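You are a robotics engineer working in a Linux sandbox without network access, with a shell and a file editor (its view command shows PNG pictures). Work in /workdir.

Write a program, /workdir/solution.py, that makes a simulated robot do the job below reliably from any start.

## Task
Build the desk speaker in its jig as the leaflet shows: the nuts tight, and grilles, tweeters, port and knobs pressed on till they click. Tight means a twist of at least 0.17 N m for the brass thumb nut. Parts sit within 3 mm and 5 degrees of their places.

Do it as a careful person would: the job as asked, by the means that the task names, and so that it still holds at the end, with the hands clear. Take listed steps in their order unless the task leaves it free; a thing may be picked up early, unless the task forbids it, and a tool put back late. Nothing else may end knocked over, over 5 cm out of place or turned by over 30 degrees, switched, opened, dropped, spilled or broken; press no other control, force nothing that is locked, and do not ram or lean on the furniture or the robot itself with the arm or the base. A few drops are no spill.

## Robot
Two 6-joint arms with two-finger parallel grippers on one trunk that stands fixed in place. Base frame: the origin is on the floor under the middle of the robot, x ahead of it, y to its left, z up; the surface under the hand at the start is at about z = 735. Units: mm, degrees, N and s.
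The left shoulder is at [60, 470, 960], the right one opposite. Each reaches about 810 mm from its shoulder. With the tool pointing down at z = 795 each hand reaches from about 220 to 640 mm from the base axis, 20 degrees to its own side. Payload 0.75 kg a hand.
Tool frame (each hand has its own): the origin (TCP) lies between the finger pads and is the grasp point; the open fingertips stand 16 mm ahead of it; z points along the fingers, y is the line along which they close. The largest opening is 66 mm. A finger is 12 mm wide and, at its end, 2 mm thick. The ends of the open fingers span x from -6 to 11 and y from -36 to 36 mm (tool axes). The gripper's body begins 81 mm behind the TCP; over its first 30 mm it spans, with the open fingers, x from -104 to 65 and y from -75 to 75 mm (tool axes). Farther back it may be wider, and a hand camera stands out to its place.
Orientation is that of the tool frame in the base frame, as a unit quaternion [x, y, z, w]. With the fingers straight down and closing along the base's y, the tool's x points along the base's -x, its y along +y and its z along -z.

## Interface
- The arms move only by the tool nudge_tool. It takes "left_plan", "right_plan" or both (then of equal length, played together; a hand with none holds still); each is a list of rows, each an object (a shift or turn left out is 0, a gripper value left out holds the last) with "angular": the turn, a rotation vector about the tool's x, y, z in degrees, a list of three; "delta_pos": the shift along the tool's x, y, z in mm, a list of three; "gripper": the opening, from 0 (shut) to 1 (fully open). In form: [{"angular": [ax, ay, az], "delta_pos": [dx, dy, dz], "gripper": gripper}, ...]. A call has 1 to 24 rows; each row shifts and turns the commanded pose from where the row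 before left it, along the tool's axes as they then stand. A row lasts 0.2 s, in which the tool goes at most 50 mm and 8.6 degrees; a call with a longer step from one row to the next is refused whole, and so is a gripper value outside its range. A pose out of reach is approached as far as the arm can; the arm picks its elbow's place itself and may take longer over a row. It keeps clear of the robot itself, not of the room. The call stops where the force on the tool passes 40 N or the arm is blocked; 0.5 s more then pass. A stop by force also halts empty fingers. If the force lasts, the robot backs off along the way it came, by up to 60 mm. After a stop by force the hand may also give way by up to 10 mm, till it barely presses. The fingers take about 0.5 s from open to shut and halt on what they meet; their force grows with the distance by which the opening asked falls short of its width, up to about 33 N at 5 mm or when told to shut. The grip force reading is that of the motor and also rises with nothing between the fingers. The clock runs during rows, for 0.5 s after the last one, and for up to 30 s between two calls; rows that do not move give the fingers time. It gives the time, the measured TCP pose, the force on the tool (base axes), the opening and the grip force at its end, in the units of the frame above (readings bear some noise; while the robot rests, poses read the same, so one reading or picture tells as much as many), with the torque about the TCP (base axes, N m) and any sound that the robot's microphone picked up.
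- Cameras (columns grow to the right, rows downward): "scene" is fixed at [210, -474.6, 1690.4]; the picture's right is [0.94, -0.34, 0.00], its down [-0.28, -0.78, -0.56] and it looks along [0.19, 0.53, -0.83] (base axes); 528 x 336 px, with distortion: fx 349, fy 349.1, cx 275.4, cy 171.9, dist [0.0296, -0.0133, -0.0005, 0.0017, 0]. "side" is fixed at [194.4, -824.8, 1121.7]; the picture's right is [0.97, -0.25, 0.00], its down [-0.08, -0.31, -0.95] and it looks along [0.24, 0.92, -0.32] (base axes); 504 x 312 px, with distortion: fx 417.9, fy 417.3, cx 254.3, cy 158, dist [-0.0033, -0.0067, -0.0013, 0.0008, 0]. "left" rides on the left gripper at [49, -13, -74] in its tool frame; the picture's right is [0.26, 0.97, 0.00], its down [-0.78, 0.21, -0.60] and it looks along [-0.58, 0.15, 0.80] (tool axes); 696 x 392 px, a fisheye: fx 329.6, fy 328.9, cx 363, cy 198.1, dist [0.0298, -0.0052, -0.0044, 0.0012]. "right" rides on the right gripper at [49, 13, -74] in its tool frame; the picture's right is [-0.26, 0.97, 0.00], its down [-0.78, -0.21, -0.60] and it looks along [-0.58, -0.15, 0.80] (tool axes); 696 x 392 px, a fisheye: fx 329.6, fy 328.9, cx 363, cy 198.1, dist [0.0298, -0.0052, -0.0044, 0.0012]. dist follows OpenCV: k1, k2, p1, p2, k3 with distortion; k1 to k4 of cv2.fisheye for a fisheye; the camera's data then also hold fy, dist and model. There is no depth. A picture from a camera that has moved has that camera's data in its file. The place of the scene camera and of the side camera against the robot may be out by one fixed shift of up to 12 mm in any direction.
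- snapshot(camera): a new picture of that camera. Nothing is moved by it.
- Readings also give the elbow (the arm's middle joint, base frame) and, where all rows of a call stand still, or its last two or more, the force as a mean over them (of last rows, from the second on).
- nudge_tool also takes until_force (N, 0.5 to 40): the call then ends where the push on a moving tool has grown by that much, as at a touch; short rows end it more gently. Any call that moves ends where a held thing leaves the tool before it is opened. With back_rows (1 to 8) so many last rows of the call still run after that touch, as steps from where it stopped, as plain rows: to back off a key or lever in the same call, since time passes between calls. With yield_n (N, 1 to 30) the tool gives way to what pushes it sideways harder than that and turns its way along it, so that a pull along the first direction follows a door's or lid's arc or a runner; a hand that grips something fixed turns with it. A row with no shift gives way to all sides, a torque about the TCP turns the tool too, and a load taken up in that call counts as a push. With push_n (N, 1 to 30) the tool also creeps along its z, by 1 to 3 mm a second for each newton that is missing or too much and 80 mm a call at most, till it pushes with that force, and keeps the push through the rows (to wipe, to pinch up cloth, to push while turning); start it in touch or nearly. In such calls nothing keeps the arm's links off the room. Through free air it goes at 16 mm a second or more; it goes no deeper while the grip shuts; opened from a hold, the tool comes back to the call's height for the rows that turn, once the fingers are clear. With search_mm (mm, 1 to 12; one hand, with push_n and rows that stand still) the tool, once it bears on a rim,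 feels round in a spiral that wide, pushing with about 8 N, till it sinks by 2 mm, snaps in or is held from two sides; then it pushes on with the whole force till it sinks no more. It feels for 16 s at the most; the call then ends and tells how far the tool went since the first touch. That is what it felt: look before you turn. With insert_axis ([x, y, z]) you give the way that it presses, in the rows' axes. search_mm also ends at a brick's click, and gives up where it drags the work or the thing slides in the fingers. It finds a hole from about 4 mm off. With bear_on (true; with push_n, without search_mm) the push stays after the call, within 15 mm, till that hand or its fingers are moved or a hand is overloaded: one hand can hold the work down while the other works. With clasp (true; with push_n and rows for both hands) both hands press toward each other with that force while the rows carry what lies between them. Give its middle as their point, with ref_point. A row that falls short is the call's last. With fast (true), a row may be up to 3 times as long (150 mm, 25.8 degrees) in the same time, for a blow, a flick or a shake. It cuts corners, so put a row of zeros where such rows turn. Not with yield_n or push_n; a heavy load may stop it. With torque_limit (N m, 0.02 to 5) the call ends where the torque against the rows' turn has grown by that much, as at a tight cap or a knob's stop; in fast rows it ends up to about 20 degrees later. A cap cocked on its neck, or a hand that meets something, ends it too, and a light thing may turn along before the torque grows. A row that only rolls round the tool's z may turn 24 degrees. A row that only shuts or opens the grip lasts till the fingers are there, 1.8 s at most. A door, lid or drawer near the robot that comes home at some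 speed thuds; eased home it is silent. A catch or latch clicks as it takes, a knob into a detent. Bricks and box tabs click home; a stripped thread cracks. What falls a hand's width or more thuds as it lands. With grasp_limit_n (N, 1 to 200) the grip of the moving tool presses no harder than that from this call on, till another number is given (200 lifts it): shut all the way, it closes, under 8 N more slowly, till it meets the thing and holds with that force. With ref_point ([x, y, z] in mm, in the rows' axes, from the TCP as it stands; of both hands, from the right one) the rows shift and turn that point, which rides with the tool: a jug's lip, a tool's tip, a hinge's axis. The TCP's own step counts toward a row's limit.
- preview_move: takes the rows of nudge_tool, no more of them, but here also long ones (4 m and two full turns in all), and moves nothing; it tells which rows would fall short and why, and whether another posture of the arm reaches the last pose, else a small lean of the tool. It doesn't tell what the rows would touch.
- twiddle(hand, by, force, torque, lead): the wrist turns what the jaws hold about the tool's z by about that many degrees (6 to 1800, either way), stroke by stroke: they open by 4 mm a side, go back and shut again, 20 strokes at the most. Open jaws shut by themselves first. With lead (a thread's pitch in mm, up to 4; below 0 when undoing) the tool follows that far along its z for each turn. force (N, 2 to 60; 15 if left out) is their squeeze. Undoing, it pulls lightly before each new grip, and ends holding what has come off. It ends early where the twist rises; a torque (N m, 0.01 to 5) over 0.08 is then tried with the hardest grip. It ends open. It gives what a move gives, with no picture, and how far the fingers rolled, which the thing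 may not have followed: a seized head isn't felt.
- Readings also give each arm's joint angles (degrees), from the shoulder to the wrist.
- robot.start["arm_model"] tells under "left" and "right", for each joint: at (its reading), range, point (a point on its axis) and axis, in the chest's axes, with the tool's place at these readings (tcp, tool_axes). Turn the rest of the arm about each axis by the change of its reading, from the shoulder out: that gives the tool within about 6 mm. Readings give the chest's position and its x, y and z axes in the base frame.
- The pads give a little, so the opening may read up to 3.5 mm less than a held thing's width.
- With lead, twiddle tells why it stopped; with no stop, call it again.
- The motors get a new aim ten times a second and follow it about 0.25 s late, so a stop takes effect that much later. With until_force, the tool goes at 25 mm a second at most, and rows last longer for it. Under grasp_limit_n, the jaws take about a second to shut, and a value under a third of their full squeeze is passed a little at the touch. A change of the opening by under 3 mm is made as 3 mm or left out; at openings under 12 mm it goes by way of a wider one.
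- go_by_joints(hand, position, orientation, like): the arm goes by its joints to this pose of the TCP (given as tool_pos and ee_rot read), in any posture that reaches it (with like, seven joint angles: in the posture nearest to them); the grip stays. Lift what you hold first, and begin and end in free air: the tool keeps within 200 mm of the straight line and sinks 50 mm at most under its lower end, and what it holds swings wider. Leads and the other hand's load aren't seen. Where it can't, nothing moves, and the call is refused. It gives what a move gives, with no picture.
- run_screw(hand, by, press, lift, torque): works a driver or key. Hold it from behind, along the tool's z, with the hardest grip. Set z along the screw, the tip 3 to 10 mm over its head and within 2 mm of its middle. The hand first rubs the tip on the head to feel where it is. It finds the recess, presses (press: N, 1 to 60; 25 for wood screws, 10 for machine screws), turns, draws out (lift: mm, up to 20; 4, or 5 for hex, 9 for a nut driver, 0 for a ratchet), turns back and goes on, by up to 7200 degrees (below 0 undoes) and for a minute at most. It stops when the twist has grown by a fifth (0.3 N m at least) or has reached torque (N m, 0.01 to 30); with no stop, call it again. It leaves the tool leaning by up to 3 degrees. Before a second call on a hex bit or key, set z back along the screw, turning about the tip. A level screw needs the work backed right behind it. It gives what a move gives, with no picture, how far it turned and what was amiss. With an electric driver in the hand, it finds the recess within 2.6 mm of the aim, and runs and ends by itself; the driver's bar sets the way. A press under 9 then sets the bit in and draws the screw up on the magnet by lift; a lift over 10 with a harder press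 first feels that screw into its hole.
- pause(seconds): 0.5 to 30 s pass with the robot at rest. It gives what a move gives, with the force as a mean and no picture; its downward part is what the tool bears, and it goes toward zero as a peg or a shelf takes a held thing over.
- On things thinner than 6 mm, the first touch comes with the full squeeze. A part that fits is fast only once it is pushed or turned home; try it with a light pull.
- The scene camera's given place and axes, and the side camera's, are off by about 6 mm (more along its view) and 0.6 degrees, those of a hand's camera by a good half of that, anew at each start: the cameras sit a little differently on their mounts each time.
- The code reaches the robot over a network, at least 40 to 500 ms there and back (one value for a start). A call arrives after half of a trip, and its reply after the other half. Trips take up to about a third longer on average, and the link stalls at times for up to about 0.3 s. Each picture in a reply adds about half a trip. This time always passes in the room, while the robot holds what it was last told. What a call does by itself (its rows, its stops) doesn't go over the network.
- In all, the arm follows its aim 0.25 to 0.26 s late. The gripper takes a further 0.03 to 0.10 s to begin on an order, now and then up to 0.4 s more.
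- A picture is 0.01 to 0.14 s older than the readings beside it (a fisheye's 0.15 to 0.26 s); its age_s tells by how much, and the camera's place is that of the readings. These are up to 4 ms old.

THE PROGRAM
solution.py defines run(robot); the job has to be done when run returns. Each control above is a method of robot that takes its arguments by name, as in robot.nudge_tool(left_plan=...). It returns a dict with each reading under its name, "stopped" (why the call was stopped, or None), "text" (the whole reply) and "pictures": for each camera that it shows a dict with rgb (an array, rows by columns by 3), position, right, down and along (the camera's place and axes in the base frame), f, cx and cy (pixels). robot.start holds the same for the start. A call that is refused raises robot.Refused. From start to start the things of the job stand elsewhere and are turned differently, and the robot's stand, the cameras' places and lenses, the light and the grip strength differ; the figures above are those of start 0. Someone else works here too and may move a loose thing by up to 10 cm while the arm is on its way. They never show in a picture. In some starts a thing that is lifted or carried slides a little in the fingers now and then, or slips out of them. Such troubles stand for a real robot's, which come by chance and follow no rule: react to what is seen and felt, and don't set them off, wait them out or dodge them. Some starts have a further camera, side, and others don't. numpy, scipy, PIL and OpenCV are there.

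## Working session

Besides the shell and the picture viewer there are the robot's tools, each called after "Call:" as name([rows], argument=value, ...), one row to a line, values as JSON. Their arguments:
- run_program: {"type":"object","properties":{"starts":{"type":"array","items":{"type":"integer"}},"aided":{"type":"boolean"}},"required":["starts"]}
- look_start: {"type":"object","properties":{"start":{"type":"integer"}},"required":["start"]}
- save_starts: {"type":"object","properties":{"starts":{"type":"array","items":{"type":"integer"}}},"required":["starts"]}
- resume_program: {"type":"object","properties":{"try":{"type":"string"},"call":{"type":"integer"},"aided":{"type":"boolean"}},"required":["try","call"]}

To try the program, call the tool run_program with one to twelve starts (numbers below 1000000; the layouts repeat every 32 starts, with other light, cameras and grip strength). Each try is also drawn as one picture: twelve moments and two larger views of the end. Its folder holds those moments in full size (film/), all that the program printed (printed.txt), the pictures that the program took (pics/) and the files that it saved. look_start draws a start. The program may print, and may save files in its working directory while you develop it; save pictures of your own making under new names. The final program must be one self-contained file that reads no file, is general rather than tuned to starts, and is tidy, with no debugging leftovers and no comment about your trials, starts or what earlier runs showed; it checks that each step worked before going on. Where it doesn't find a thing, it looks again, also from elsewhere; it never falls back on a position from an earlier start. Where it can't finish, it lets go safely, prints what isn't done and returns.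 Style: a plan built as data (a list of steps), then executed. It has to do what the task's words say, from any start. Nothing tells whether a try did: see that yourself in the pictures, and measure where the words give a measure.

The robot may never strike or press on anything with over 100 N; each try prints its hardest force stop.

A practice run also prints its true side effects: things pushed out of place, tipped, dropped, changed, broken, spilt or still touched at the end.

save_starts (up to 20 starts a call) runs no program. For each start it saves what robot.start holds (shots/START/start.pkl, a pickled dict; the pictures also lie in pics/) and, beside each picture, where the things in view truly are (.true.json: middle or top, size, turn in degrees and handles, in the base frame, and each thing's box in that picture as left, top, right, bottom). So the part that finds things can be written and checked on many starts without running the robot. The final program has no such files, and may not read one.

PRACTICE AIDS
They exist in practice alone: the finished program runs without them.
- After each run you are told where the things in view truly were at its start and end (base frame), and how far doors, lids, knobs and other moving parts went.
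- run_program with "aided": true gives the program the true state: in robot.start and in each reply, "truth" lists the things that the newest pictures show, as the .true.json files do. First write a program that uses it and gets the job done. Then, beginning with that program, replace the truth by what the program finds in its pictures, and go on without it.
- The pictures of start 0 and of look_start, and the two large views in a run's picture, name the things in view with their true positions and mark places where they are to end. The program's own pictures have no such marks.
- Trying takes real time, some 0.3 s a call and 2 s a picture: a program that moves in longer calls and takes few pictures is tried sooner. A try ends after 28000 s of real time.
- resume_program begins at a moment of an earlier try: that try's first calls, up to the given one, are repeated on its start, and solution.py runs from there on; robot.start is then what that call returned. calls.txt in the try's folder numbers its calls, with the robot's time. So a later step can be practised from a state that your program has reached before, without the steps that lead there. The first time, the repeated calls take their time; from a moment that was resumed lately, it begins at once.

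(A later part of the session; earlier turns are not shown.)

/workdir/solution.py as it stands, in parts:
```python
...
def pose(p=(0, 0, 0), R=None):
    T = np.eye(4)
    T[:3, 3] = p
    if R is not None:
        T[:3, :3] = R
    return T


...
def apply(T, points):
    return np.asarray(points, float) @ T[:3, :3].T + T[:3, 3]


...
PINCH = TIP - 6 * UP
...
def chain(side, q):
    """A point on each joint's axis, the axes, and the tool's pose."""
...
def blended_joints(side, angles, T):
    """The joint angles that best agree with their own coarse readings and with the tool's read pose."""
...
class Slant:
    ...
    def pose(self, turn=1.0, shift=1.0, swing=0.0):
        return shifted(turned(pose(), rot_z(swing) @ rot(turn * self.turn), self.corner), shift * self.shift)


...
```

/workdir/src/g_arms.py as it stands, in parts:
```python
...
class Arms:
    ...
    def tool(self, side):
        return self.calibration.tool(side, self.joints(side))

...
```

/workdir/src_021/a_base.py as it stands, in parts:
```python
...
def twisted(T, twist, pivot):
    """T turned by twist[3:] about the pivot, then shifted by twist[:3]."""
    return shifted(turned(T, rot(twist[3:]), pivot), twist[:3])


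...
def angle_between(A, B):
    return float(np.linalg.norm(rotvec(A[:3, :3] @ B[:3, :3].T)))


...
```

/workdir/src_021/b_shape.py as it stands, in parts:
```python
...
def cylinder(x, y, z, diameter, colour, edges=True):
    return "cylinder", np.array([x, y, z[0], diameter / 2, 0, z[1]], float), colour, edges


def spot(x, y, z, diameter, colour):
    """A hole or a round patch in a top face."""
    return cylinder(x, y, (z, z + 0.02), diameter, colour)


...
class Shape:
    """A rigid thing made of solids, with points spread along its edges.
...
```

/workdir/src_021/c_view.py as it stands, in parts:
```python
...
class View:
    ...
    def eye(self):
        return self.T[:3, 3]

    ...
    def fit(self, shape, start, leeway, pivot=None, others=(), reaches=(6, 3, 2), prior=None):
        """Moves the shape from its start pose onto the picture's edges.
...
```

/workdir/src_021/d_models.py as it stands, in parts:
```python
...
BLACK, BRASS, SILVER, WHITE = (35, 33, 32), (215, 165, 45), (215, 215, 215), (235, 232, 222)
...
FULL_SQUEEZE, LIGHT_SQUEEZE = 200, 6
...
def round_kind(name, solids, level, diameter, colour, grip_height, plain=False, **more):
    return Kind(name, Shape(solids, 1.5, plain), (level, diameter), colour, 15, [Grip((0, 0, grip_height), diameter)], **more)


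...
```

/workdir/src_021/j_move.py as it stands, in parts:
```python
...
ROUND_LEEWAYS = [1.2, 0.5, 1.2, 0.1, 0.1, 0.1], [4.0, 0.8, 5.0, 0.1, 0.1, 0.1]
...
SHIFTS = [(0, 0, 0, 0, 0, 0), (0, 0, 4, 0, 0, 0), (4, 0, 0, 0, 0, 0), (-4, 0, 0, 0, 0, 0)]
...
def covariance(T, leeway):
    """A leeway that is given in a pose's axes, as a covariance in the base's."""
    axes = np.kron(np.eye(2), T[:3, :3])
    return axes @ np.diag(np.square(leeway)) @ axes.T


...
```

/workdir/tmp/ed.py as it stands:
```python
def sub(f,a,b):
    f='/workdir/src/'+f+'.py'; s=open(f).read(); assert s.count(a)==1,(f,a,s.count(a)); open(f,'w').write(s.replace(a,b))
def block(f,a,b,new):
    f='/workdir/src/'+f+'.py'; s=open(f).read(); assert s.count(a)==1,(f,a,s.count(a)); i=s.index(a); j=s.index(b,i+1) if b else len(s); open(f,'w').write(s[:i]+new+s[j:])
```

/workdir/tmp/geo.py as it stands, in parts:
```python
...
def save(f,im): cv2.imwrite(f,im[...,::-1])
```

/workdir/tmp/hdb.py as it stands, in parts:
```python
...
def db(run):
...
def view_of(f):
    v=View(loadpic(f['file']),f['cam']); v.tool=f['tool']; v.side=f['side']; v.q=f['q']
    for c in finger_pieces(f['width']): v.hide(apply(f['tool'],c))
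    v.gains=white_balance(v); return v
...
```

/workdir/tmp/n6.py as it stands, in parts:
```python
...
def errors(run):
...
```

```bash
cd /workdir/tmp; cat > n9.py <<'EOF'
"""vision error at line up, with the joint discrepancy taken out"""
exec(open('/workdir/solution.py').read().split('# ---- development')[0])
np.set_printoptions(suppress=True,precision=2,linewidth=200)
import pickle,sys,n6
for run in sys.argv[1:]:
    rows=n6.errors(run); out=[]; logs={}
    for r in rows:
        if r[0] not in logs:
            A=pickle.load(open(f'/workdir/runs/{r[0]}/log.pkl','rb')); last=None; D={}
            for e in A:
                if e.get('name') in('nudge_tool','go_by_joints') and 'reply' in e: last=e['reply']
                if e.get('fit')=='held':
                    s=e['side']; R=pose(last[s+'_tool_pos'],Rotation.from_quat(last[s+'_ee_rot']).as_matrix()); q=blended_joints(s,last[s+'_joint angles'],R)
                    a,b=chain(s,q)[2],chain(s,e['q'])[2]
                    y=R[:2,1]/np.linalg.norm(R[:2,1]); x=np.array([-y[1],y[0]]); x*=np.sign(x@R[:2,0])
                    d=apply(b,PINCH)-apply(a,PINCH)
                    D[e['call']]=np.array([d[:2]@x,d[:2]@y,d[2]])
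            logs[r[0]]=D
        out.append(np.r_[r[3],r[4:7],logs[r[0]][r[1]],r[2]=='left',int(r[0].split('start')[1])])
    O=np.array(out)
    for lo,hi in((-20,8),(12,50)):
        B=O[(O[:,0]>=lo)&(O[:,0]<=hi)]
        print(run,lo,hi,len(B),'raw',B[:,1:4].mean(0),B[:,1:4].std(0),'minus',(B[:,1:4]-B[:,4:7]).mean(0),(B[:,1:4]-B[:,4:7]).std(0),'plus',(B[:,1:4]+B[:,4:7]).mean(0),(B[:,1:4]+B[:,4:7]).std(0))
    np.save(f'n9_{run}.npy',O)
EOF
python n9.py 020 021
```

```text
020 -20 8 34 raw [ 0.6  0.3 -0.6] [2.1 1.1 0.9] minus [ 0.6  0.  -0.6] [1.6 1.2 0.9] plus [ 0.7  0.6 -0.7] [3.1 1.7 0.9]
020 12 50 23 raw [ 0.6 -0.3 -0.5] [1.4 1.7 1.3] minus [ 0.3 -0.6 -0.4] [1.1 1.6 1.1] plus [ 0.9 -0.1 -0.6] [2.1 2.2 1.5]
021 -20 8 33 raw [-0.7 -0.1 -1.5] [1.5 1.4 0.7] minus [-0.7 -0.1 -1.5] [0.7 0.6 0.6] plus [-0.7 -0.1 -1.6] [2.5 2.4 0.8]
021 12 50 48 raw [-1.5  0.2 -1.4] [1.3 1.3 1. ] minus [-1.7 -0.  -1.3] [1.2 0.7 0.8] plus [-1.3  0.4 -1.5] [1.8 2.1 1.2]
```

```bash
cd /workdir/tmp; ls ../runs/021_start75/pics | head -8; ls ../runs/021_start75/pics | wc -l; cat hdb.py | head -40; python - <<'EOF'
import pickle
A=pickle.load(open('/workdir/runs/021_start75/log.pkl','rb'))
for e in A:
    if 'reply' in e and e['reply'].get('truth'):
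        print([t for t in e['reply']['truth'] if 'nut' in t['name']][:2]); break
EOF
```

```text
000_left.json
000_left.png
000_right.json
000_right.png
000_scene.json
000_scene.png
000_side.json
000_side.png
154
"""database of fits with prior and truth"""
from dev import *
import os,re
KINDS={k.name:k for k in (BATTERY,AMPLIFIER,DIVIDER,PAD,BAFFLE,NUT,DRIVER,GRILLE,TWEETER,PORT,KNOB)}
NAMES.update(port='port',knob='knob')
def nums(s): return np.array([float(x) for x in re.findall(r'-?\d+\.?\d*',s)])
def db(run):
    L=pickle.load(open(f'/workdir/runs/{run}/log.pkl','rb'))
    files=sorted((f for f in glob.glob(f'/workdir/runs/{run}/pics/*.png') if not os.path.basename(f).startswith('000')),key=lambda f:int(os.path.basename(f).split('_')[0]))
    tr={}; legs=[]
    for l in open(f'/workdir/runs/{run}/trace.txt'):
        w=l.split()
        if len(w)<3 or not w[0].isdigit(): continue
        if w[2] in('sight','held','seated') and w[3]!='toppled': tr[(int(w[0]),w[2])]=(w[3],nums(' '.join(w[4:])))
        if w[2]=='LEG': legs.append((int(w[0]),w[3],w[5],w[6],int(w[7])))
    k=-1; out=[]; width={}; truth=[]; lastleg=None
    for l in L:
        if l.get('name')=='snapshot' and 'reply' in l: k+=1
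        if 'reply' in l:
            width.update({h:l['reply'][h+'_width'] for h in SIDES if h+'_width' in l['reply']}); truth=l['reply'].get('truth',truth)
        if 'fit' in l:
            f=dict(l,run=run,file=files[k],width=width[l['side']],truth=truth)
            if (l['call'],l['fit']) in tr:
                f['name'],n=tr[(l['call'],l['fit'])]; f['n']=n; kind=KINDS[f['name']]; T=l['poses'][0]
                f['leg']=([(0,'','set_down','',0)]+[g for g in legs if g[0]<l['call']])[-1]
                c=apply(T,kind.middle); cands=[t for t in truth if NAMES[kind.name] in t['name'] and np.linalg.norm(np.array(t['centre'])-c)<40]
                f['true']=min(cands,key=lambda t:np.linalg.norm(np.array(t['centre'])-c)) if cands else None
                if l['fit']=='held':
                    f['slid']=n[8]>n[0]+.12; tw=np.kron(np.eye(2),l['tool'][:3,:3])@(n[9:15] if f['slid'] else n[2:8]); pads=apply(l['tool'],PINCH)
                    f['prior']=turned(shifted(T,-tw[:3]),rot(tw[3:]).T,pads); f['first']=f['leg']!=lastleg; lastleg=f['leg']
            out.append(f)
    return out
def view_of(f):
    v=View(loadpic(f['file']),f['cam']); v.tool=f['tool']; v.side=f['side']; v.q=f['q']
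    for c in finger_pieces(f['width']): v.hide(apply(f['tool'],c))
    v.gains=white_balance(v); return v
def crop(f,T,z,half,size=330,things=None,label=''):
    v=view_of(f); c=v.project(apply(T,(0,0,z))); r=max(12,half*329/np.linalg.norm(apply(T,(0,0,z))-v.eye)); s=size/2/r
    if things: im=overlay(v,things,s,(c[0]-r,c[1]-r,c[0]+r+1,c[1]+r+1))[:size,:size]
    else:
[{'name': 'brass thumb nut', 'centre': [352.0, -280.0, 741.0], 'size': [25.0, 25.0, 13.0], 'yaw': -119.0, 'tilt': 0, 'foot_top_z': [735.0, 748.0]}, {'name': 'brass thumb nut', 'centre': [362.0, -47.0, 741.0], 'size': [25.0, 25.0, 13.0], 'yaw': -139.0, 'tilt': 0, 'foot_top_z': [735.0, 748.0]}]
```

```bash
cd /workdir/tmp; cat > n10.py <<'EOF'
from hdb import *
import n6,sys
np.set_printoptions(suppress=True,precision=2,linewidth=200)
def model(d,boss,bh,h,edges=True,hole=6.2):
    return Shape([cylinder(0,0,(0,bh),boss,BRASS,edges),cylinder(0,0,(bh,h),d,BRASS),*[spot(0,0,z,hole,(130,100,30)) for z in(-0.02,h)]],1.5,True)
M={'old':model(24.3,10,3,12.2,False,6),'new':model(24.2,13.8,3.8,12.2),'s1':model(24.6,14,3.85,12.4),'s2':model(24.9,14.2,3.9,12.55),'d1':model(24.6,14,3.8,12.2),'d2':model(24.6,14,3.3,12.4),'d3':model(24.6,14,3.8,12.4,False)}
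for run in sys.argv[1:]:
    rows=n6.errors(run); O=np.load(f'n9_{run}.npy'); dbs={}; res={m:[] for m in M}
    for r,o in zip(rows,O):
        if r[0] not in dbs: dbs={r[0]:{f['call']:f for f in db(r[0]) if f['fit']=='held'}}
        f=dbs[r[0]][r[1]]; v=view_of(f); pads=apply(v.tool,PINCH); R=v.tool[:3,:3]
        y=R[:2,1]/np.linalg.norm(R[:2,1]); x=np.array([-y[1],y[0]]); x*=np.sign(x@R[:2,0])
        if angle_between(f['prior'],f['poses'][0])>3: continue
        for m,sh in M.items():
            tight,loose=(covariance(v.tool,l) for l in ROUND_LEEWAYS); T=f['prior']
            kept=v.fit(sh,T,tight,pads,(),(8,5,3,2)); axes=np.kron(np.eye(2),R)
            slid=max((v.fit(sh,twisted(T,axes@t,pads),loose,pads,(),(12,8,5,3,2),T) for t in SHIFTS),key=lambda q:q.share)
            b=slid if slid.share>kept.share+.12 else kept
            d=(b.T-f['poses'][0])[:3,3]; d2=(slid.T-f['poses'][0])[:3,3]
            res[m].append(np.r_[o[0],o[1:4]-o[4:7]-[d[:2]@x,d[:2]@y,d[2]],b.share,o[1:4]-o[4:7]-[d2[:2]@x,d2[:2]@y,d2[2]],slid.share])
    for m in M:
        A=np.array(res[m])
        for lo,hi in((-20,8),(12,50)):
            B=A[(A[:,0]>=lo)&(A[:,0]<=hi)]; print(run,m,hi,len(B),'med',np.median(B[:,1:5],0),'sd',B[:,1:4].std(0),'loose',np.median(B[:,5:],0),B[:,5:8].std(0))
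EOF
time python n10.py 021 020
```

```text
021 old 8 33 med [-0.25 -0.07 -0.91  0.91] sd [0.69 0.63 0.65] loose [-0.27 -0.07 -0.79  0.92] [0.7  0.63 0.66]
021 old 50 48 med [-0.35  0.12 -0.63  0.89] sd [1.12 0.65 0.82] loose [ 0.02  0.2  -0.51  0.91] [1.16 0.66 0.84]
021 new 8 33 med [-0.75 -0.09 -1.48  0.95] sd [0.71 0.63 0.6 ] loose [-0.77 -0.09 -1.47  0.95] [0.71 0.62 0.6 ]
021 new 50 48 med [-1.7   0.09 -1.49  0.9 ] sd [1.22 0.69 0.82] loose [-1.69  0.07 -1.51  0.9 ] [1.21 0.69 0.83]
021 s1 8 33 med [-0.12 -0.11 -0.16  0.94] sd [0.69 0.64 0.62] loose [-0.07 -0.09 -0.02  0.94] [0.69 0.65 0.63]
021 s1 50 48 med [-0.64  0.1  -0.5   0.89] sd [1.17 0.65 0.82] loose [-0.51  0.14 -0.39  0.91] [1.19 0.64 0.87]
021 s2 8 33 med [ 0.46 -0.04  0.82  0.91] sd [0.66 0.69 0.63] loose [0.64 0.02 1.06 0.93] [0.71 0.71 0.74]
021 s2 50 48 med [0.06 0.12 0.21 0.88] sd [1.17 0.65 0.88] loose [0.31 0.13 0.48 0.9 ] [1.17 0.65 0.91]
021 d1 8 33 med [-0.16 -0.12 -0.45  0.93] sd [0.7  0.64 0.62] loose [-0.12 -0.1  -0.33  0.93] [0.7  0.65 0.62]
021 d1 50 48 med [-0.9   0.07 -0.88  0.86] sd [1.23 0.65 0.84] loose [-0.8   0.05 -0.78  0.86] [2.16 0.69 1.27]
021 d2 8 33 med [ 0.21 -0.1   0.08  0.94] sd [0.68 0.66 0.64] loose [ 0.26 -0.06  0.22  0.94] [0.68 0.67 0.64]
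021 d2 50 48 med [0.06 0.17 0.05 0.93] sd [1.19 0.64 0.82] loose [0.49 0.2  0.21 0.92] [1.16 0.67 0.83]
021 d3 8 33 med [-0.09 -0.1  -0.13  0.95] sd [0.69 0.65 0.62] loose [ 0.01 -0.1   0.01  0.94] [0.68 0.65 0.62]
021 d3 50 48 med [-0.55  0.12 -0.43  0.92] sd [1.14 0.65 0.82] loose [-0.43  0.15 -0.31  0.93] [1.16 0.65 0.86]
020 old 8 34 med [ 0.35  0.36 -0.86  0.92] sd [1.58 1.22 0.89] loose [ 0.32  0.34 -0.87  0.93] [1.59 1.23 0.89]
020 old 50 23 med [ 0.26 -0.29 -0.5   0.92] sd [1.12 1.6  1.13] loose [ 0.26 -0.29 -0.51  0.93] [1.12 1.6  1.13]
020 new 8 34 med [-0.22  0.4  -1.54  0.93] sd [1.57 1.28 0.89] loose [-0.27  0.39 -1.59  0.93] [1.57 1.28 0.89]
020 new 50 23 med [-0.92 -0.31 -1.54  0.89] sd [1.19 1.61 1.1 ] loose [-1.1  -0.44 -1.76  0.9 ] [1.21 1.63 1.1 ]
020 s1 8 34 med [ 0.5   0.26 -0.13  0.93] sd [1.55 1.22 0.89] loose [ 0.54  0.26 -0.09  0.92] [1.54 1.22 0.89]
020 s1 50 23 med [ 0.12 -0.32 -0.82  0.89] sd [1.16 1.59 1.14] loose [ 0.09 -0.32 -0.89  0.89] [1.19 1.59 1.15]
020 s2 8 34 med [0.98 0.21 0.81 0.91] sd [1.54 1.2  0.9 ] loose [1.09 0.21 0.97 0.92] [1.54 1.19 0.91]
020 s2 50 23 med [ 0.89 -0.42 -0.13  0.88] sd [1.12 1.59 1.17] loose [ 0.95 -0.47 -0.1   0.88] [1.14 1.58 1.17]
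020 d1 8 34 med [ 0.42  0.28 -0.44  0.9 ] sd [1.55 1.23 0.89] loose [ 0.44  0.29 -0.4   0.91] [1.55 1.22 0.9 ]
020 d1 50 23 med [ 0.02 -0.3  -1.12  0.86] sd [1.19 1.59 1.14] loose [-0.1  -0.31 -1.23  0.86] [1.21 1.59 1.14]
020 d2 8 34 med [0.81 0.21 0.16 0.96] sd [1.55 1.2  0.88] loose [0.86 0.21 0.24 0.95] [1.55 1.19 0.89]
020 d2 50 23 med [ 0.78 -0.42 -0.09  0.95] sd [1.11 1.59 1.14] loose [ 0.86 -0.44 -0.04  0.95] [1.12 1.59 1.14]
020 d3 8 34 med [ 0.54  0.26 -0.09  0.93] sd [1.54 1.22 0.88] loose [ 0.57  0.25 -0.04  0.93] [1.55 1.22 0.89]
020 d3 50 23 med [ 0.18 -0.32 -0.77  0.91] sd [1.16 1.59 1.14] loose [ 0.13 -0.33 -0.82  0.91] [1.18 1.59 1.16]
real	0m45.259s
user	0m45.194s
sys	0m0.131s
```

```bash
cd /workdir/tmp; cat > e1.py <<'EOF'
exec(open('ed.py').read())
block('d_models','NUT = round_kind','DRIVER = round','''NUT = round_kind("nut", [cylinder(0, 0, (0, 3.3), 14, BRASS), cylinder(0, 0, (3.3, 12.4), 24.6, BRASS),
                         *[spot(0, 0, z, 6.2, (130, 100, 30)) for z in (-0.02, 12.4)]],
                 12.4, 24.5, BRASS, 3.0, plain=True, squeeze=LIGHT_SQUEEZE)
''')
EOF
python e1.py; python - <<'EOF'
import numpy as np,n6
np.set_printoptions(suppress=True,precision=1,linewidth=200)
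for run in('020','021'):
  rows=n6.errors(run); O=np.load(f'n9_{run}.npy')
  last=None
  for r,o in zip(rows,O):
    e=o[1:4]-o[4:7]+([0,0,0] if run=='020' else [1.1,0,1.5])
    if run=='020' or np.hypot(*e[:2])>1.6: print(r[0],r[1],r[2],r[3],e,'delta',o[4:7],'host',np.array(r[7:]))
EOF
```

```text
020_start66 298 left 0 [ 0.3 -0.1 -0.9] delta [-1.   0.1 -0.2] host [79.   1.1  0.5  0. ]
020_start66 360 left 16 [ 3.1 -1.3  2.7] delta [-0.7  0.3  0.1] host [60.   4.1  2.6  1. ]
020_start66 399 left 16 [ 0.6 -0.3 -0.5] delta [ 0.   0.4 -0. ] host [73.   2.2  0.   2. ]
020_start66 401 left 16 [ 0.4 -1.   0. ] delta [-0.2  0.3  0.4] host [77.   2.   0.6  1. ]
020_start66 498 right 16 [ 0.7  0.6 -1.2] delta [ 0.2  1.8 -0. ] host [308.    1.    0.2   1. ]
020_start66 594 right 32 [ 1.2  0.6 -0.5] delta [0.5 1.6 0.5] host [183.    2.9   1.2   1. ]
020_start70 630 right 0 [ 5.9 -3.1  2.6] delta [-1.3  2.4 -0.1] host [158.   -0.8   4.7   0. ]
020_start70 632 right 0 [ 5.7 -3.7 -1.1] delta [-1.4  2.9 -0.1] host [140.   -1.7   0.6   1. ]
020_start70 688 right 32 [ 0.2 -7.1 -1.5] delta [0.5 2.  0.1] host [279.    2.    0.1   1. ]
020_start72 354 left 0 [-1.4  0.3 -1.1] delta [-0.8 -0.7  0.4] host [93.   1.2  1.4  0. ]
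020_start72 410 left 0 [-1.9  0.7 -1.4] delta [-1.  -0.7  0.1] host [87.  -1.3  0.3  0. ]
020_start72 490 right 0 [ 0.7 -0.6  0.1] delta [-2.4 -1.3 -0.2] host [260.   -0.4   1.2   0. ]
020_start72 550 right 16 [-1.3 -2.1 -0.9] delta [-2.1  0.2  0.5] host [316.    1.2   1.7   0. ]
020_start74 389 left 8 [-0.1  0.9 -1.2] delta [ 0.8 -0.3  0.2] host [71.   3.7 -0.3  0. ]
020_start74 483 left 28 [2.8 0.7 2. ] delta [ 0.4 -0.4 -0.3] host [49.   6.   1.1  0. ]
020_start74 527 left 0 [-1.   0.1 -0.9] delta [ 0.9 -0.4 -0.1] host [84.   2.  -0.8  0. ]
020_start74 592 right 0 [-0.2  2.9  1.4] delta [ 0.7 -1.6 -0.3] host [147.   -0.8   3.4   1. ]
020_start74 672 right 28 [-0.1  0.1 -0.5] delta [-0.2 -1.6 -0.3] host [253.   -0.1  -0.8   1. ]
020_start74 703 right 28 [-1.1 -0.9 -0.8] delta [-0.3 -1.5 -0.3] host [225.   -0.5  -0.8   0. ]
020_start75 368 left 8 [ 1.1  0.3 -0.8] delta [ 0.2  0.1 -0.2] host [74.   2.5  0.9  1. ]
020_start75 442 left 0 [-0.2 -0.8 -1. ] delta [0.9 0.3 0. ] host [87.   1.3  0.5  1. ]
020_start75 503 right 0 [ 1.2  0.6 -0. ] delta [ 1.4 -1.  -0. ] host [225.    0.2   1.2   0. ]
020_start76 369 left 0 [0.6 1.3 0.6] delta [-1.1 -0.   0.4] host [73.  -0.8  2.9  0. ]
020_start76 371 left 0 [-0.1  1.4  0.7] delta [-1.1  0.1  0.2] host [77.  -0.7  3.   0. ]
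020_start76 425 left 8 [-0.1  0.4 -1.8] delta [-0.9  0.   0.6] host [57.  -1.2  0.8  1. ]
020_start76 501 right 0 [ 0.4  0.7 -0. ] delta [-0.6  1.8 -0.1] host [247.   -0.7   1.5   0. ]
020_start76 644 right 16 [ 0.2  1.1 -0.2] delta [0.1 1.7 0.3] host [295.    1.8   1.6   1. ]
020_start78 393 left 0 [ 0.3  1.1 -1.1] delta [-0.7  0.7  0.1] host [78.  -0.4  1.   0. ]
020_start78 477 left 8 [-0.2  0.8 -0.7] delta [-0.9  0.9  0.1] host [94.  -0.4  0.6  0. ]
020_start78 479 left 8 [-0.4  0.5 -0.8] delta [-1.1  0.6  0. ] host [106.   -0.8   0.4   0. ]
020_start78 548 right 0 [ 0.4  0.5 -0.2] delta [-0.6  1.6 -0.3] host [240.   -1.1   1.3   1. ]
020_start78 615 right 24 [1.  0.8 0.7] delta [ 0.4  0.9 -0.1] host [273.    1.1   1.7   1. ]
020_start79 298 left 0 [ 1.2 -0.4 -0. ] delta [ 0.8  0.4 -0.6] host [82.   1.3  1.8  0. ]
020_start79 365 left 0 [ 0.4  0.6 -0.4] delta [ 0.4  0.6 -0.4] host [98.   1.   1.4  0. ]
020_start79 442 right 8 [ 2.2  0.  -0.5] delta [ 2.4  0.9 -0.7] host [254.    1.2   0.1   0. ]
020_start79 496 right 0 [ 1.8 -0.3 -0.3] delta [ 2.5 -0.  -0.5] host [314.    1.3  -0.1   1. ]
020_start79 537 right 0 [ 1.2 -1.7 -1.3] delta [ 2.1 -0.4 -0.1] host [272.    1.7   0.    1. ]
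020_start79 539 right 0 [ 1.1 -1.8 -1.1] delta [ 1.7 -0.3  0.1] host [286.    1.6   0.2   0. ]
020_start79 619 right 24 [ 0.6 -0.2 -0.2] delta [ 1.8 -0.6 -0.8] host [257.   -0.2   0.1   0. ]
020_start81 335 left 0 [ 0.2  0.1 -1.4] delta [ 1.  1. -0.] host [82.   2.5  1.   1. ]
020_start81 407 left 20 [ 0.2  0.1 -1.8] delta [ 0.5  0.5 -0.3] host [68.   2.2 -0.1  1. ]
020_start81 493 right 0 [ 0.1 -0.6 -1. ] delta [ 2.4  1.1 -0.1] host [166.    2.4   0.8   0. ]
020_start81 557 right 32 [-0.3  0.7 -0.7] delta [ 1.7 -0.3 -0.9] host [219.    1.6   0.1   0. ]
020_start81 597 right 28 [-0.9 -0.7 -1.5] delta [ 1.3 -0.2 -0.7] host [136.    0.2  -0.6   0. ]
020_start82 291 left 0 [-0.6 -0.5 -0.9] delta [-0.8  0.2  0.1] host [56.  -0.7  1.   0. ]
020_start82 394 left 20 [ 1.5 -1.4  1.7] delta [-0.5  0.3  0.3] host [53.   2.1  3.2  1. ]
020_start82 466 right 0 [-0.9  0.6 -1.6] delta [-1.7  0.4 -0.1] host [243.   -2.3   0.1   0. ]
020_start82 523 right 0 [-0.8  0.8 -1.5] delta [-1.3  0.7 -0. ] host [202.   -1.   -1.8   0. ]
020_start85 435 left 0 [ 0.9  0.7 -1.1] delta [ 1.  -0.1  0.3] host [70.   2.4  0.3  0. ]
020_start85 497 left 24 [-1.3 -0.2 -1.1] delta [-0.  -0.4 -0.2] host [94.   3.1 -0.8  1. ]
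020_start85 499 left 24 [-1.2 -1.1 -0.9] delta [-0.1 -0.   0.2] host [96.   3.1 -0.2  1. ]
020_start85 597 right 0 [ 1.7  0.5 -0.5] delta [ 0.7 -1.5 -0.2] host [272.    3.5   1.    1. ]
020_start88 286 left 0 [ 0.7 -0.7 -0.5] delta [ 0.1  1.2 -0. ] host [90.   2.7  0.7  1. ]
020_start88 352 left 16 [ 0.7 -0.3 -0.4] delta [0.1 0.6 0. ] host [64.   1.1  0.   1. ]
020_start88 354 left 16 [ 0.3 -0.3 -0.5] delta [-0.1  0.9  0.2] host [68.   0.9  0.1  0. ]
020_start88 434 right 28 [ 0.3 -0.8 -0.5] delta [ 1.6 -0.3 -0.9] host [261.    1.5  -0.3   0. ]
020_start88 476 right 20 [-0.1 -0.9 -1.6] delta [ 1.5 -0.5 -0.4] host [348.    0.7  -0.3   1. ]
021_start66 260 left 16 [2.2 0.1 1.7] delta [-0.5  0.3 -0.2] host [52.   2.5  1.8  0. ]
021_start66 331 right 32 [-1.8  0.3  0.4] delta [0.6 1.2 0.6] host [176.    2.6   1.3   1. ]
021_start72 391 right 16 [-1.6  0.  -0.6] delta [-2.2  0.2  0.7] host [309.    0.8   1.6   0. ]
021_start74 252 left 28 [2.6 0.9 2.3] delta [ 0.2 -0.6 -0.1] host [53.   5.7  0.5  0. ]
021_start74 254 left 28 [1.7 0.8 1.4] delta [ 0.1 -0.2 -0.1] host [51.   5.   0.2  1. ]
021_start74 365 right 28 [-1.9 -1.4 -0.3] delta [-0.3 -1.2  0. ] host [160.   -1.1  -0.6   1. ]
021_start74 380 right 28 [-1.9 -0.2 -0.4] delta [-0.4 -1.3 -0.4] host [153.   -1.8  -1.2   2. ]
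021_start74 417 right 28 [-2.4 -0.3 -0.2] delta [-0.2 -1.1 -0.4] host [183.   -1.3  -0.4   0. ]
021_start75 331 right 0 [2.4 0.6 1. ] delta [ 1.3 -1.3  0.2] host [204.    1.8   1.3   1. ]
021_start76 252 left 0 [ 1.5 -1.6  1. ] delta [-1.  -0.   0.4] host [75.  -1.2  3.1  1. ]
021_start81 362 left 16 [-1.4  1.3 -1.8] delta [ 0.5  0.3 -0.3] host [68.   1.6  0.8  1. ]
021_start81 425 right 32 [-2.8  0.1 -0.6] delta [ 1.8 -0.4 -1. ] host [226.    1.4  -0.2   3. ]
021_start81 429 right 32 [-2.1 -1.1 -0.9] delta [ 1.6 -0.3 -0.9] host [226.    1.3  -0.2   0. ]
021_start82 208 left 20 [ 1.9 -1.3  2. ] delta [-0.5  0.3  0.4] host [53.   1.8  3.7  1. ]
021_start82 289 left 20 [-2.   0.   0.1] delta [ 0.   0.3 -0. ] host [118.    0.1   1.4   0. ]
021_start82 324 left 16 [ 1.   1.4 -0. ] delta [-0.5  0.2 -0.1] host [62.   1.6  1.9  1. ]
021_start82 385 left 16 [-1.8  1.  -0.2] delta [-0.   0.7  0.2] host [85.  -0.7  1.4  1. ]
021_start88 297 right 40 [-2.3 -0.   0.5] delta [ 1.1 -0.5 -0.7] host [215.    2.    1.5   0. ]
021_start88 299 right 40 [-2.5 -0.3  0.1] delta [ 1.2 -0.6 -0.4] host [222.    1.9   1.5   0. ]
```

```bash
cd /workdir; grep -n "def screw_on" -A32 src_020/l_work.py; for s in 72 79 85; do grep -hE " (line up|settle|feed|LEG|sunk|pulled)" runs/020_start$s/trace.txt | awk '/LEG nut/{p=1} /LEG driver/{p=0} p' | cut -c1-90 | head -24; done
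```

```text
279:    def screw_on(self, part, step):
280-        """Puts the nut on its stud, gives it a first turn before the fingers open, and runs it down."""
281-        target, side = self.find_stud(part, step), self.hold.side
282-        if not self.arms.anchored[side]:
283-            return self.run_down(part, step, target, THREAD_BEGINS)
284-        seat = self.felt(target)
285-        axis = self.stroke(lifted(seat, self.height_over(target)), 0, FIRST_TURN_FORCE, NUT.squeeze)
286-        self.run_down(part, step, seat, THREAD_BEGINS - 1, self.hold.stroke, [axis])
287-
288-    def resume(self, part, step):
289-        """Goes on with a nut that stands on its stud already."""
290-        planner = Planner(self.bench, part)
291-        holds = planner.giving(planner.holds, step)
292-        if not holds:
293-            raise Trouble("the nut is out of reach")
294-        hold = min(holds, key=lambda hold: holds[hold][0])
295-        hold.G = hold.planned = holds[hold][1] @ hold.G
296-        seat, T = self.find_seated(part, step, hold)
297-        self.close_in(hold.side, lifted(seat, 30) @ hold.G, hold.grip.width + PICK_SLACK)
298-        host, self.hold = self.see_host(self.arms.look(hold.side), part), hold
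299-        seat, height = host.T @ step.seat if host else seat, np.clip((T - seat)[2, 3], 0, THREAD_BEGINS)
300-        self.carry(lifted(seat, height), 2 * CREEP)
301-        self.run_down(part, step, seat, height)
302-
303-    def choose(self, step, parts):
304-        """The part that suits a step best, and its first carry."""
305-        seat = self.bench.cabinet @ step.seat
306-        part, leg = min(((part, Planner(self.bench, part).first_leg(step)) for part in parts),
307-                        key=lambda pair: pair[1].cost + distance(pair[0].T, seat) / 300)
308-        if leg.hold is None:
309-            raise Trouble(f"the {step.kind.name} is out of reach")
310-        trace("LEG", step.kind.name, leg.cost, leg.step.finish, leg.hold.side, leg.hold.pitch, leg.hold.stroke, part.T[:3, 3],
311-              yaw_and_tilt(part.T @ leg.first_turn @ leg.hold.G)[0], (self.bench.cabinet @ leg.step.seat)[:3, 3],
341 694s LEG nut 3.53 screw_on left 0 225 [362.0 90.3 735.0] 0.00 [430.9 148.7 813.0] 74.6
352 718s line up [1.14 -0.13 -13.5 -0.01 -0.21 -0.02]
354 720s line up [0.57 -0.94 0.61 -0.15 -0.17 0.18]
355 722s settle [-1.08 0.86 -0.72 0.18 0.18 -0.03]
356 724s settle [0.74 -0.56 -0.83 0.10 0.08 -0.02]
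357 726s settle [-0.12 -0.47 -1.13 0.14 -0.02 -0.10]
358 727s feed 5.17 [-0.63 -0.20 7.79 -0.05 0.02 -0.17]
395 838s LEG nut 4.26 screw_on left 0 225 [296.4 196.0 735.0] -45.00 [530.9 148.1 813.0] 7
408 864s line up [1.15 1.75 -17.2 -0.03 -0.12 0.42]
410 867s line up [0.53 -0.28 -0.03 -0.07 -0.02 0.05]
411 869s settle [-1.17 0.83 -1.08 0.11 0.16 -0.02]
412 871s settle [-0.64 0.51 -0.60 0.08 0.11 -0.02]
413 873s settle [-0.92 -2.33 -0.68 -0.07 0.23 -0.17]
414 874s settle [-0.16 0.33 -0.83 0.24 0.12 -0.08]
415 876s feed 5.47 [0.10 -0.12 6.22 0.03 0.17 -0.08]
416 878s feed 3.00 [0.04 -0.15 6.09 0.17 0.04 -0.21]
475 1030s LEG nut 3.98 screw_on right 0 240 [433.9 -373.6 735.0] 15.00 [429.4 -91.3 813.0]
488 1057s line up [-0.51 4.26 -12.3 -0.13 0.21 -0.42]
490 1059s line up [0.01 -0.38 1.27 -0.04 -0.03 0.07]
491 1062s settle [-0.09 -0.17 -2.04 -0.25 0.17 -0.05]
492 1063s feed 4.26 [1.08 1.05 6.56 0.27 -0.23 0.21]
493 1065s feed 3.00 [1.41 0.97 6.03 0.29 -0.34 -0.26]
536 1182s LEG nut 6.67 screw_on right 16 105 [603.7 -164.9 735.0] 30.00 [529.4 -91.9 813.0
548 1204s line up [2.60 -4.05 -15.6 -0.36 -0.33 -0.07]
284 666s LEG nut 3.28 screw_on left 0 225 [319.6 26.4 735.0] -60.00 [428.0 199.0 813.0] 74
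296 693s line up [-2.58 0.77 -17.4 -0.22 0.22 0.25]
298 696s line up [-0.40 -0.25 0.74 0.01 -0.09 -0.01]
299 700s settle [-0.28 -0.36 -0.21 0.10 -0.02 -0.05]
300 701s feed 6.09 [0.17 0.58 7.65 -0.02 0.05 -0.07]
301 703s feed 3.15 [0.13 0.12 6.09 -0.22 -0.09 -0.05]
351 842s LEG nut 3.45 screw_on left 0 240 [280.6 96.6 735.0] -60.00 [528.0 198.7 813.0] 89
363 870s line up [-1.00 -0.15 -15.0 -0.55 -0.25 0.13]
365 873s line up [-0.41 0.07 0.48 0.01 0.06 0.24]
366 877s settle [0.41 1.19 -1.98 -0.08 -0.21 0.07]
367 879s settle [0.54 1.04 -2.86 -0.00 -0.03 0.17]
368 881s settle [-0.07 -1.72 -0.17 -0.12 -0.29 0.07]
369 883s settle [0.32 -0.19 0.03 -0.06 -0.15 0.13]
370 885s feed 6.33 [1.18 0.53 7.34 -0.16 -0.48 0.12]
371 887s feed 3.00 [1.04 0.22 6.22 0.01 0.03 -0.04]
427 1038s LEG nut 4.56 screw_on right 8 195 [372.0 -24.9 735.0] 0.00 [427.4 -41.0 813.0] 1
440 1070s line up [2.71 -0.93 -17.2 0.10 -0.01 0.40]
442 1073s line up [0.05 -0.18 0.16 -0.06 -0.05 0.02]
443 1076s settle [-0.41 -0.60 -1.45 -0.18 0.25 -0.08]
444 1078s settle [0.34 0.27 -0.64 -0.15 -0.20 0.07]
445 1080s feed 5.66 [1.36 -0.20 7.00 0.12 -0.31 0.20]
446 1082s feed 3.00 [1.58 -0.40 4.90 0.20 -0.31 0.09]
464 1129s feed 35.25 [-1.13 -0.81 33.8 -0.06 0.19 0.13]
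465 1131s feed 29.26 [-0.91 -0.68 28.6 -0.15 0.25 0.10]
355 700s LEG nut 3.38 screw_on left 0 240 [575.3 275.8 735.0] -45.00 [432.1 48.5 813.0] 74
403 826s LEG nut 8.98 set_down right 0 0 [603.2 -264.0 736.3] 90.00 [316.4 -20.0 735.0] 60
416 852s feed 4.00 [-1.40 -0.10 3.17 -0.00 0.27 -0.12]
417 854s feed -1.33 [-0.65 0.80 -0.44 0.07 0.22 -0.02]
418 855s feed -3.50 [-0.42 0.84 -0.54 -0.03 0.01 -0.14]
419 858s LEG nut 3.33 screw_on left 0 240 [316.0 -19.2 735.0] -60.00 [432.1 48.5 813.0] 74
433 886s line up [-0.28 -2.03 -16.7 0.22 -0.33 0.50]
435 888s line up [0.42 -1.18 1.54 -0.38 -0.34 0.20]
436 890s settle [-0.23 0.43 0.04 0.13 -0.07 -0.23]
437 892s feed 6.34 [-0.23 1.02 6.52 0.22 0.00 0.01]
438 894s feed 3.00 [-0.26 0.50 5.12 0.10 -0.01 0.01]
482 1013s LEG nut 8.86 screw_on left 24 90 [308.8 -141.0 735.0] -90.00 [532.1 47.9 813.0] 
495 1039s line up [-3.15 -1.19 -14.6 -0.10 0.51 -0.05]
497 1042s line up [0.78 -0.00 3.05 -0.23 -1.27 -0.15]
499 1044s line up [-0.24 -0.52 0.52 0.28 0.96 0.12]
500 1046s settle [-0.56 0.26 -1.28 0.11 -0.02 -0.15]
501 1048s settle [0.15 0.02 -2.09 0.10 0.02 -0.05]
502 1049s feed 4.21 [0.43 0.20 6.51 0.09 0.03 -0.10]
503 1051s feed 3.00 [0.57 0.14 6.38 0.06 0.02 -0.10]
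581 1240s LEG nut 3.87 screw_on right 0 225 [370.6 -124.6 735.0] -0.00 [430.8 -191.5 813.0
595 1268s line up [4.21 -2.18 -15.1 -0.45 -0.26 0.60]
597 1270s line up [-0.35 0.64 -0.34 -0.08 -0.29 0.11]
598 1272s settle [-0.03 -0.76 -0.18 0.15 0.21 -0.18]
599 1274s settle [0.53 -0.25 -0.94 -0.09 -0.07 -0.19]
```

```bash
cd /workdir; for s in 72 79 ; do grep -hE " (line up|settle|feed|LEG|sunk|pulled|stroke)" runs/021_start$s/trace.txt | awk '/LEG nut/{p=1} /LEG driver/{p=0} p' | cut -c1-90 | head -48; done
```

```text
203 444s LEG nut 3.53 screw_on left 0 225 [361.9 90.2 735.0] -0.00 [430.7 148.9 813.0] 74.
214 467s line up [0.45 -0.78 -11.6 -0.13 -0.05 0.14]
216 470s line up [-0.35 0.45 -0.42 0.08 0.04 -0.10]
217 473s settle [-0.38 0.12 -0.30 0.06 -0.03 -0.29]
218 476s feed [0.95 0.25 6.01 -0.01 -0.41 -0.34] 23.00
219 476s sunk [0.85 -0.17 10.6 -8.25 1.89 -0.39] False
220 480s stroke 10.24 0.07 [-0.41 1.39 -3.53] 23.00
222 484s pulled [0.27 0.31 22.5] 23.00 0.00
231 506s stroke 8.00 0.03 [-1.87 0.15 -2.56] 22.80
232 508s LEG nut 4.27 screw_on left 0 225 [296.4 197.2 735.0] -45.00 [530.7 148.3 813.0] 7
245 534s line up [0.28 -1.08 -17.7 -0.40 0.21 -0.01]
247 537s line up [-0.13 0.81 1.38 -0.02 -0.05 0.06]
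248 540s settle [-0.35 -0.81 -3.17 -0.02 0.02 -0.16]
249 543s settle [1.21 3.53 -4.79 0.12 0.16 0.34]
250 545s settle [-0.33 -0.55 -3.81 0.22 0.16 -0.01]
251 548s feed [-0.89 -1.59 4.90 0.02 -0.04 -0.01] 23.00
252 548s sunk [-0.98 -1.69 8.33 0.03 -0.04 -0.01] False
253 552s stroke 7.80 0.00 [2.12 2.26 -1.31] 23.00
255 556s pulled [0.71 -2.27 23.3] 23.00 3.50
264 578s stroke 8.06 0.04 [-2.08 -1.52 -1.80] 23.00
265 581s LEG nut 3.98 screw_on right 0 240 [433.8 -373.5 735.0] 15.00 [429.3 -91.1 813.0] 
280 612s line up [1.22 3.36 -14.8 -0.24 -0.11 0.16]
282 615s line up [0.48 0.07 0.54 -0.02 -0.35 -0.03]
283 618s settle [0.48 -1.39 -0.52 -0.27 -0.01 -0.11]
284 621s settle [-1.23 0.09 -1.00 0.05 0.08 -0.06]
285 623s settle [0.70 -1.77 -2.62 -0.29 0.06 0.15]
286 626s settle [-1.16 1.27 -2.57 -0.13 0.14 -0.02]
287 628s settle [1.10 -0.70 -2.32 -0.28 0.04 -0.02]
288 631s feed [1.93 -1.59 6.25 -0.07 -0.19 -0.22] 25.00
289 631s sunk [1.83 -1.47 6.86 -0.07 -0.19 -0.22] False
290 635s stroke 6.73 0.09 [-0.25 -2.31 -1.31] 23.00
292 639s pulled [1.81 0.06 21.0] 23.00 0.00
302 662s stroke 7.99 0.03 [1.19 -3.75 -2.85] 22.80
303 664s LEG nut 6.67 screw_on right 16 105 [601.1 -164.7 735.0] 30.00 [529.3 -91.7 813.0]
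316 688s line up [1.78 2.38 -13.9 -0.16 -0.22 -0.39]
318 691s line up [-0.08 0.58 1.15 0.12 -0.28 -0.25]
319 694s settle [-0.70 -0.36 -1.69 -0.03 0.23 0.23]
320 697s settle [-0.33 -0.19 -2.94 -0.01 0.11 -0.04]
321 700s feed [-1.42 0.19 2.91 -0.18 0.32 0.33] 23.00
322 700s sunk [-1.42 0.19 2.91 -0.18 0.32 0.33] False
323 703s stroke 2.99 0.01 [0.76 0.63 1.37] 23.00
325 707s pulled [-0.40 0.79 19.3] 23.00 23.00
332 722s feed 18.96 [-1.05 -1.16 17.4 -0.29 0.32 -0.05]
333 723s feed 12.91 [-2.29 -1.73 8.90 -0.37 0.48 -0.06]
334 725s feed 4.40 [-0.54 0.24 3.17 -0.02 0.26 -0.12]
335 727s feed -1.33 [0.09 0.13 -0.31 0.05 -0.09 0.19]
336 729s feed -3.50 [2.08 1.30 -0.44 0.30 -0.54 0.19]
337 731s LEG nut 8.74 screw_on right 16 75 [601.4 -166.1 736.8] 30.03 [529.3 -91.7 813.0] 
212 500s LEG nut 3.28 screw_on left 0 225 [319.7 26.2 735.0] -60.00 [428.3 198.5 813.0] 74
224 527s line up [-2.85 -3.67 -18.7 -0.39 0.27 0.38]
226 530s line up [-0.20 -0.20 -0.35 0.10 0.00 0.12]
227 534s settle [-0.07 -0.44 -0.31 0.14 0.01 -0.22]
228 537s feed [-0.13 -0.84 5.18 0.08 0.05 -0.16] 22.90
229 537s sunk [0.35 1.24 7.68 0.07 0.06 -0.16] True
231 542s pulled [0.52 -0.01 21.6] 22.90 0.00
239 558s stroke 9.35 0.06 [2.03 3.49 -1.48] 22.60
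240 560s LEG nut 3.45 screw_on left 0 240 [280.9 96.3 735.0] -60.00 [528.3 198.2 813.0] 89
253 591s line up [0.01 -3.48 -16.8 -0.45 0.03 0.10]
255 594s line up [-0.14 0.61 0.31 0.02 -0.24 0.16]
256 598s settle [0.55 -0.02 -0.46 0.04 -0.04 0.11]
257 601s settle [-0.62 0.36 -1.19 -0.00 -0.10 -0.12]
258 604s settle [-1.47 -0.08 -2.57 -0.01 0.25 -0.09]
259 606s settle [0.45 2.11 -1.98 0.25 0.43 0.04]
260 609s settle [-0.28 -1.69 -0.27 0.05 0.05 -0.08]
261 612s feed [0.14 -2.35 2.83 0.10 0.08 -0.20] 24.40
262 612s sunk [0.16 0.67 8.18 0.10 0.07 -0.20] True
264 617s pulled [-0.47 1.63 20.9] 24.40 5.90
272 633s stroke 8.54 0.00 [3.65 3.80 1.05] 22.90
273 636s LEG nut 4.56 screw_on right 8 195 [372.0 -25.9 735.0] 0.00 [427.5 -41.5 813.0] 14
287 671s line up [2.94 -2.74 -15.9 -0.08 -0.01 -0.15]
289 674s line up [-0.09 0.61 0.16 0.07 -0.07 -0.05]
290 678s settle [-0.83 0.82 -1.26 -0.01 -0.04 0.29]
291 681s settle [1.22 -1.85 -3.30 0.07 0.15 0.10]
292 684s settle [-0.10 0.89 -1.42 -0.30 0.08 0.11]
293 686s settle [-0.24 0.37 -2.33 0.20 0.17 0.03]
294 689s feed [0.05 0.07 8.16 0.11 0.23 0.18] 22.90
295 689s sunk [-1.54 0.93 8.58 0.10 0.21 0.18] False
296 694s stroke 7.06 0.04 [-2.10 2.19 -2.85] 22.90
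298 699s pulled [-0.71 0.23 22.8] 22.90 4.40
307 721s stroke 7.15 0.08 [-5.96 4.26 -1.21] 22.90
308 724s LEG nut 10.52 screw_on right 24 90 [310.4 -392.1 735.0] -105.00 [527.5 -41.8 813.
321 754s line up [1.70 0.28 -15.7 0.02 0.06 0.40]
323 758s line up [0.40 -1.29 0.93 -0.00 -0.08 0.04]
324 761s settle [-1.11 0.22 -0.65 0.04 0.05 0.36]
325 764s settle [0.92 -0.55 -1.84 -0.03 0.09 0.15]
326 767s settle [-1.32 0.56 -2.57 0.12 0.17 0.05]
327 770s settle [0.56 -0.49 -1.64 -0.15 0.19 0.10]
328 773s feed [1.15 0.51 4.57 0.26 -0.17 0.20] 22.90
329 773s sunk [1.09 0.25 10.8 0.23 -0.16 0.20] True
331 778s pulled [0.50 -0.51 20.1] 22.90 22.90
339 797s feed 28.78 [-0.54 0.15 29.1 0.13 0.14 0.12]
340 799s feed 24.61 [-0.42 -0.24 24.9 -0.07 0.01 -0.13]
341 801s feed 20.35 [0.07 0.78 20.9 0.23 -0.06 0.02]
342 803s feed 16.40 [-0.06 0.72 16.7 0.26 0.01 -0.06]
343 805s feed 12.25 [-0.02 0.74 12.6 0.30 0.02 -0.17]
344 807s feed 8.06 [-0.19 -0.33 7.40 -0.10 0.09 0.22]
```

```bash
cd /workdir; grep -n "def find_stud" -B1 -A22 src_020/l_work.py; cat tmp/t80.py; cd tmp; python t80.py 020 | cut -c1-230 | head -70
```

```text
192-
193:    def find_stud(self, part, step):
194-        """Sets the nut on its stud and rubs it about till the stud holds it, or the thread's jolt stops the arm.
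195-
196-        Gives its seat's pose as seen."""
197-        arms, side = self.arms, self.hold.side
198-        for _ in range(3):
199-            target = self.line_up(part, step)
200-            arms.unload(side)
201-            self.settle(lifted(target, step.entry + 2.5))
202-            if arms.anchored[side]:
203-                self.feed(target, 3.0)
204-            trace("dropped", twist_between(target, self.held, target[:3, 3]), arms.width(side))
205-            if any(stroke < FREE_STROKE for _, stroke in self.rubbing(target, 0, LANES)) or not arms.anchored[side]:
206-                if self.missed or self.height_over(target) < step.entry + 6:
207-                    return target
208-            self.back_out(target, step)
209-            if self.missed:
210-                raise Lost("it slipped out of the fingers")
211-        raise Trouble("it does not get on its stud")
212-
213-    def regrip(self, T, angle):
214-        """Opens the fingers and turns them back round the nut, by way of the free air after a stop or a miss."""
215-        arms, side, opening = self.arms, self.hold.side, self.hold.grip.width + PICK_SLACK
"""pad jumps by call"""
import pickle,numpy as np,sys,re
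np.set_printoptions(suppress=True,precision=1,linewidth=200)
LAY=pickle.load(open('lay.pkl','rb'))
for r in sys.argv[1:]:
    s=int(r.split('start')[1]); C=LAY[s%32][1][:2,3]
    L=[e for e in pickle.load(open(f'/workdir/runs/{r}/log.pkl','rb')) if 'name' in e]
    tr={}
    for l in open(f'/workdir/runs/{r}/trace.txt'):
        w=l.split()
        if w and w[0].isdigit(): tr.setdefault(int(w[0]),[]).append(' '.join(w[2:]))
    first=min(n for n in tr if any(t.startswith('LEG baffle') for t in tr[n]))
    inside=lambda t:abs(t['centre'][1]-C[1])<135 and abs(t['centre'][0]-C[0])<65
    last=None; ln=0; print('==',r)
    for n,e in enumerate(L,1):
        T=e.get('reply',{}).get('truth',[])
        P=sorted([t['centre'][:2] for t in T if 'pad' in t['name'] and t['centre'][2]<762 and inside(t)],key=lambda c:c[1])
        D=sorted([t['centre'][:2] for t in T if 'divider' in t['name'] and inside(t)],key=lambda c:c[1])
        if n<first or len(P)<2 or len(D)<2: continue
        P,D=np.array(P),np.array(D); a=(D[1,0]-D[0,0])/84
        rel=P-D.mean(0)-[(0,-84.5),(0,84.5)]
        if last is None: last=rel
        if np.abs(rel-last).max()>=1.9:
            print(ln,n,e['name'][:5],(rel-last).ravel(),'->',rel.ravel(),'|',' ; '.join(x[:70] for k in range(max(ln+1,n-2),n+1) for x in tr.get(k,[]))[:190]); last=rel
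        ln=nTraceback (most recent call last):
  File "/workdir/tmp/t80.py", line 6, in <module>
    s=int(r.split('start')[1]); C=LAY[s%32][1][:2,3]
          ~~~~~~~~~~~~~~~~^^^
IndexError: list index out of range
```

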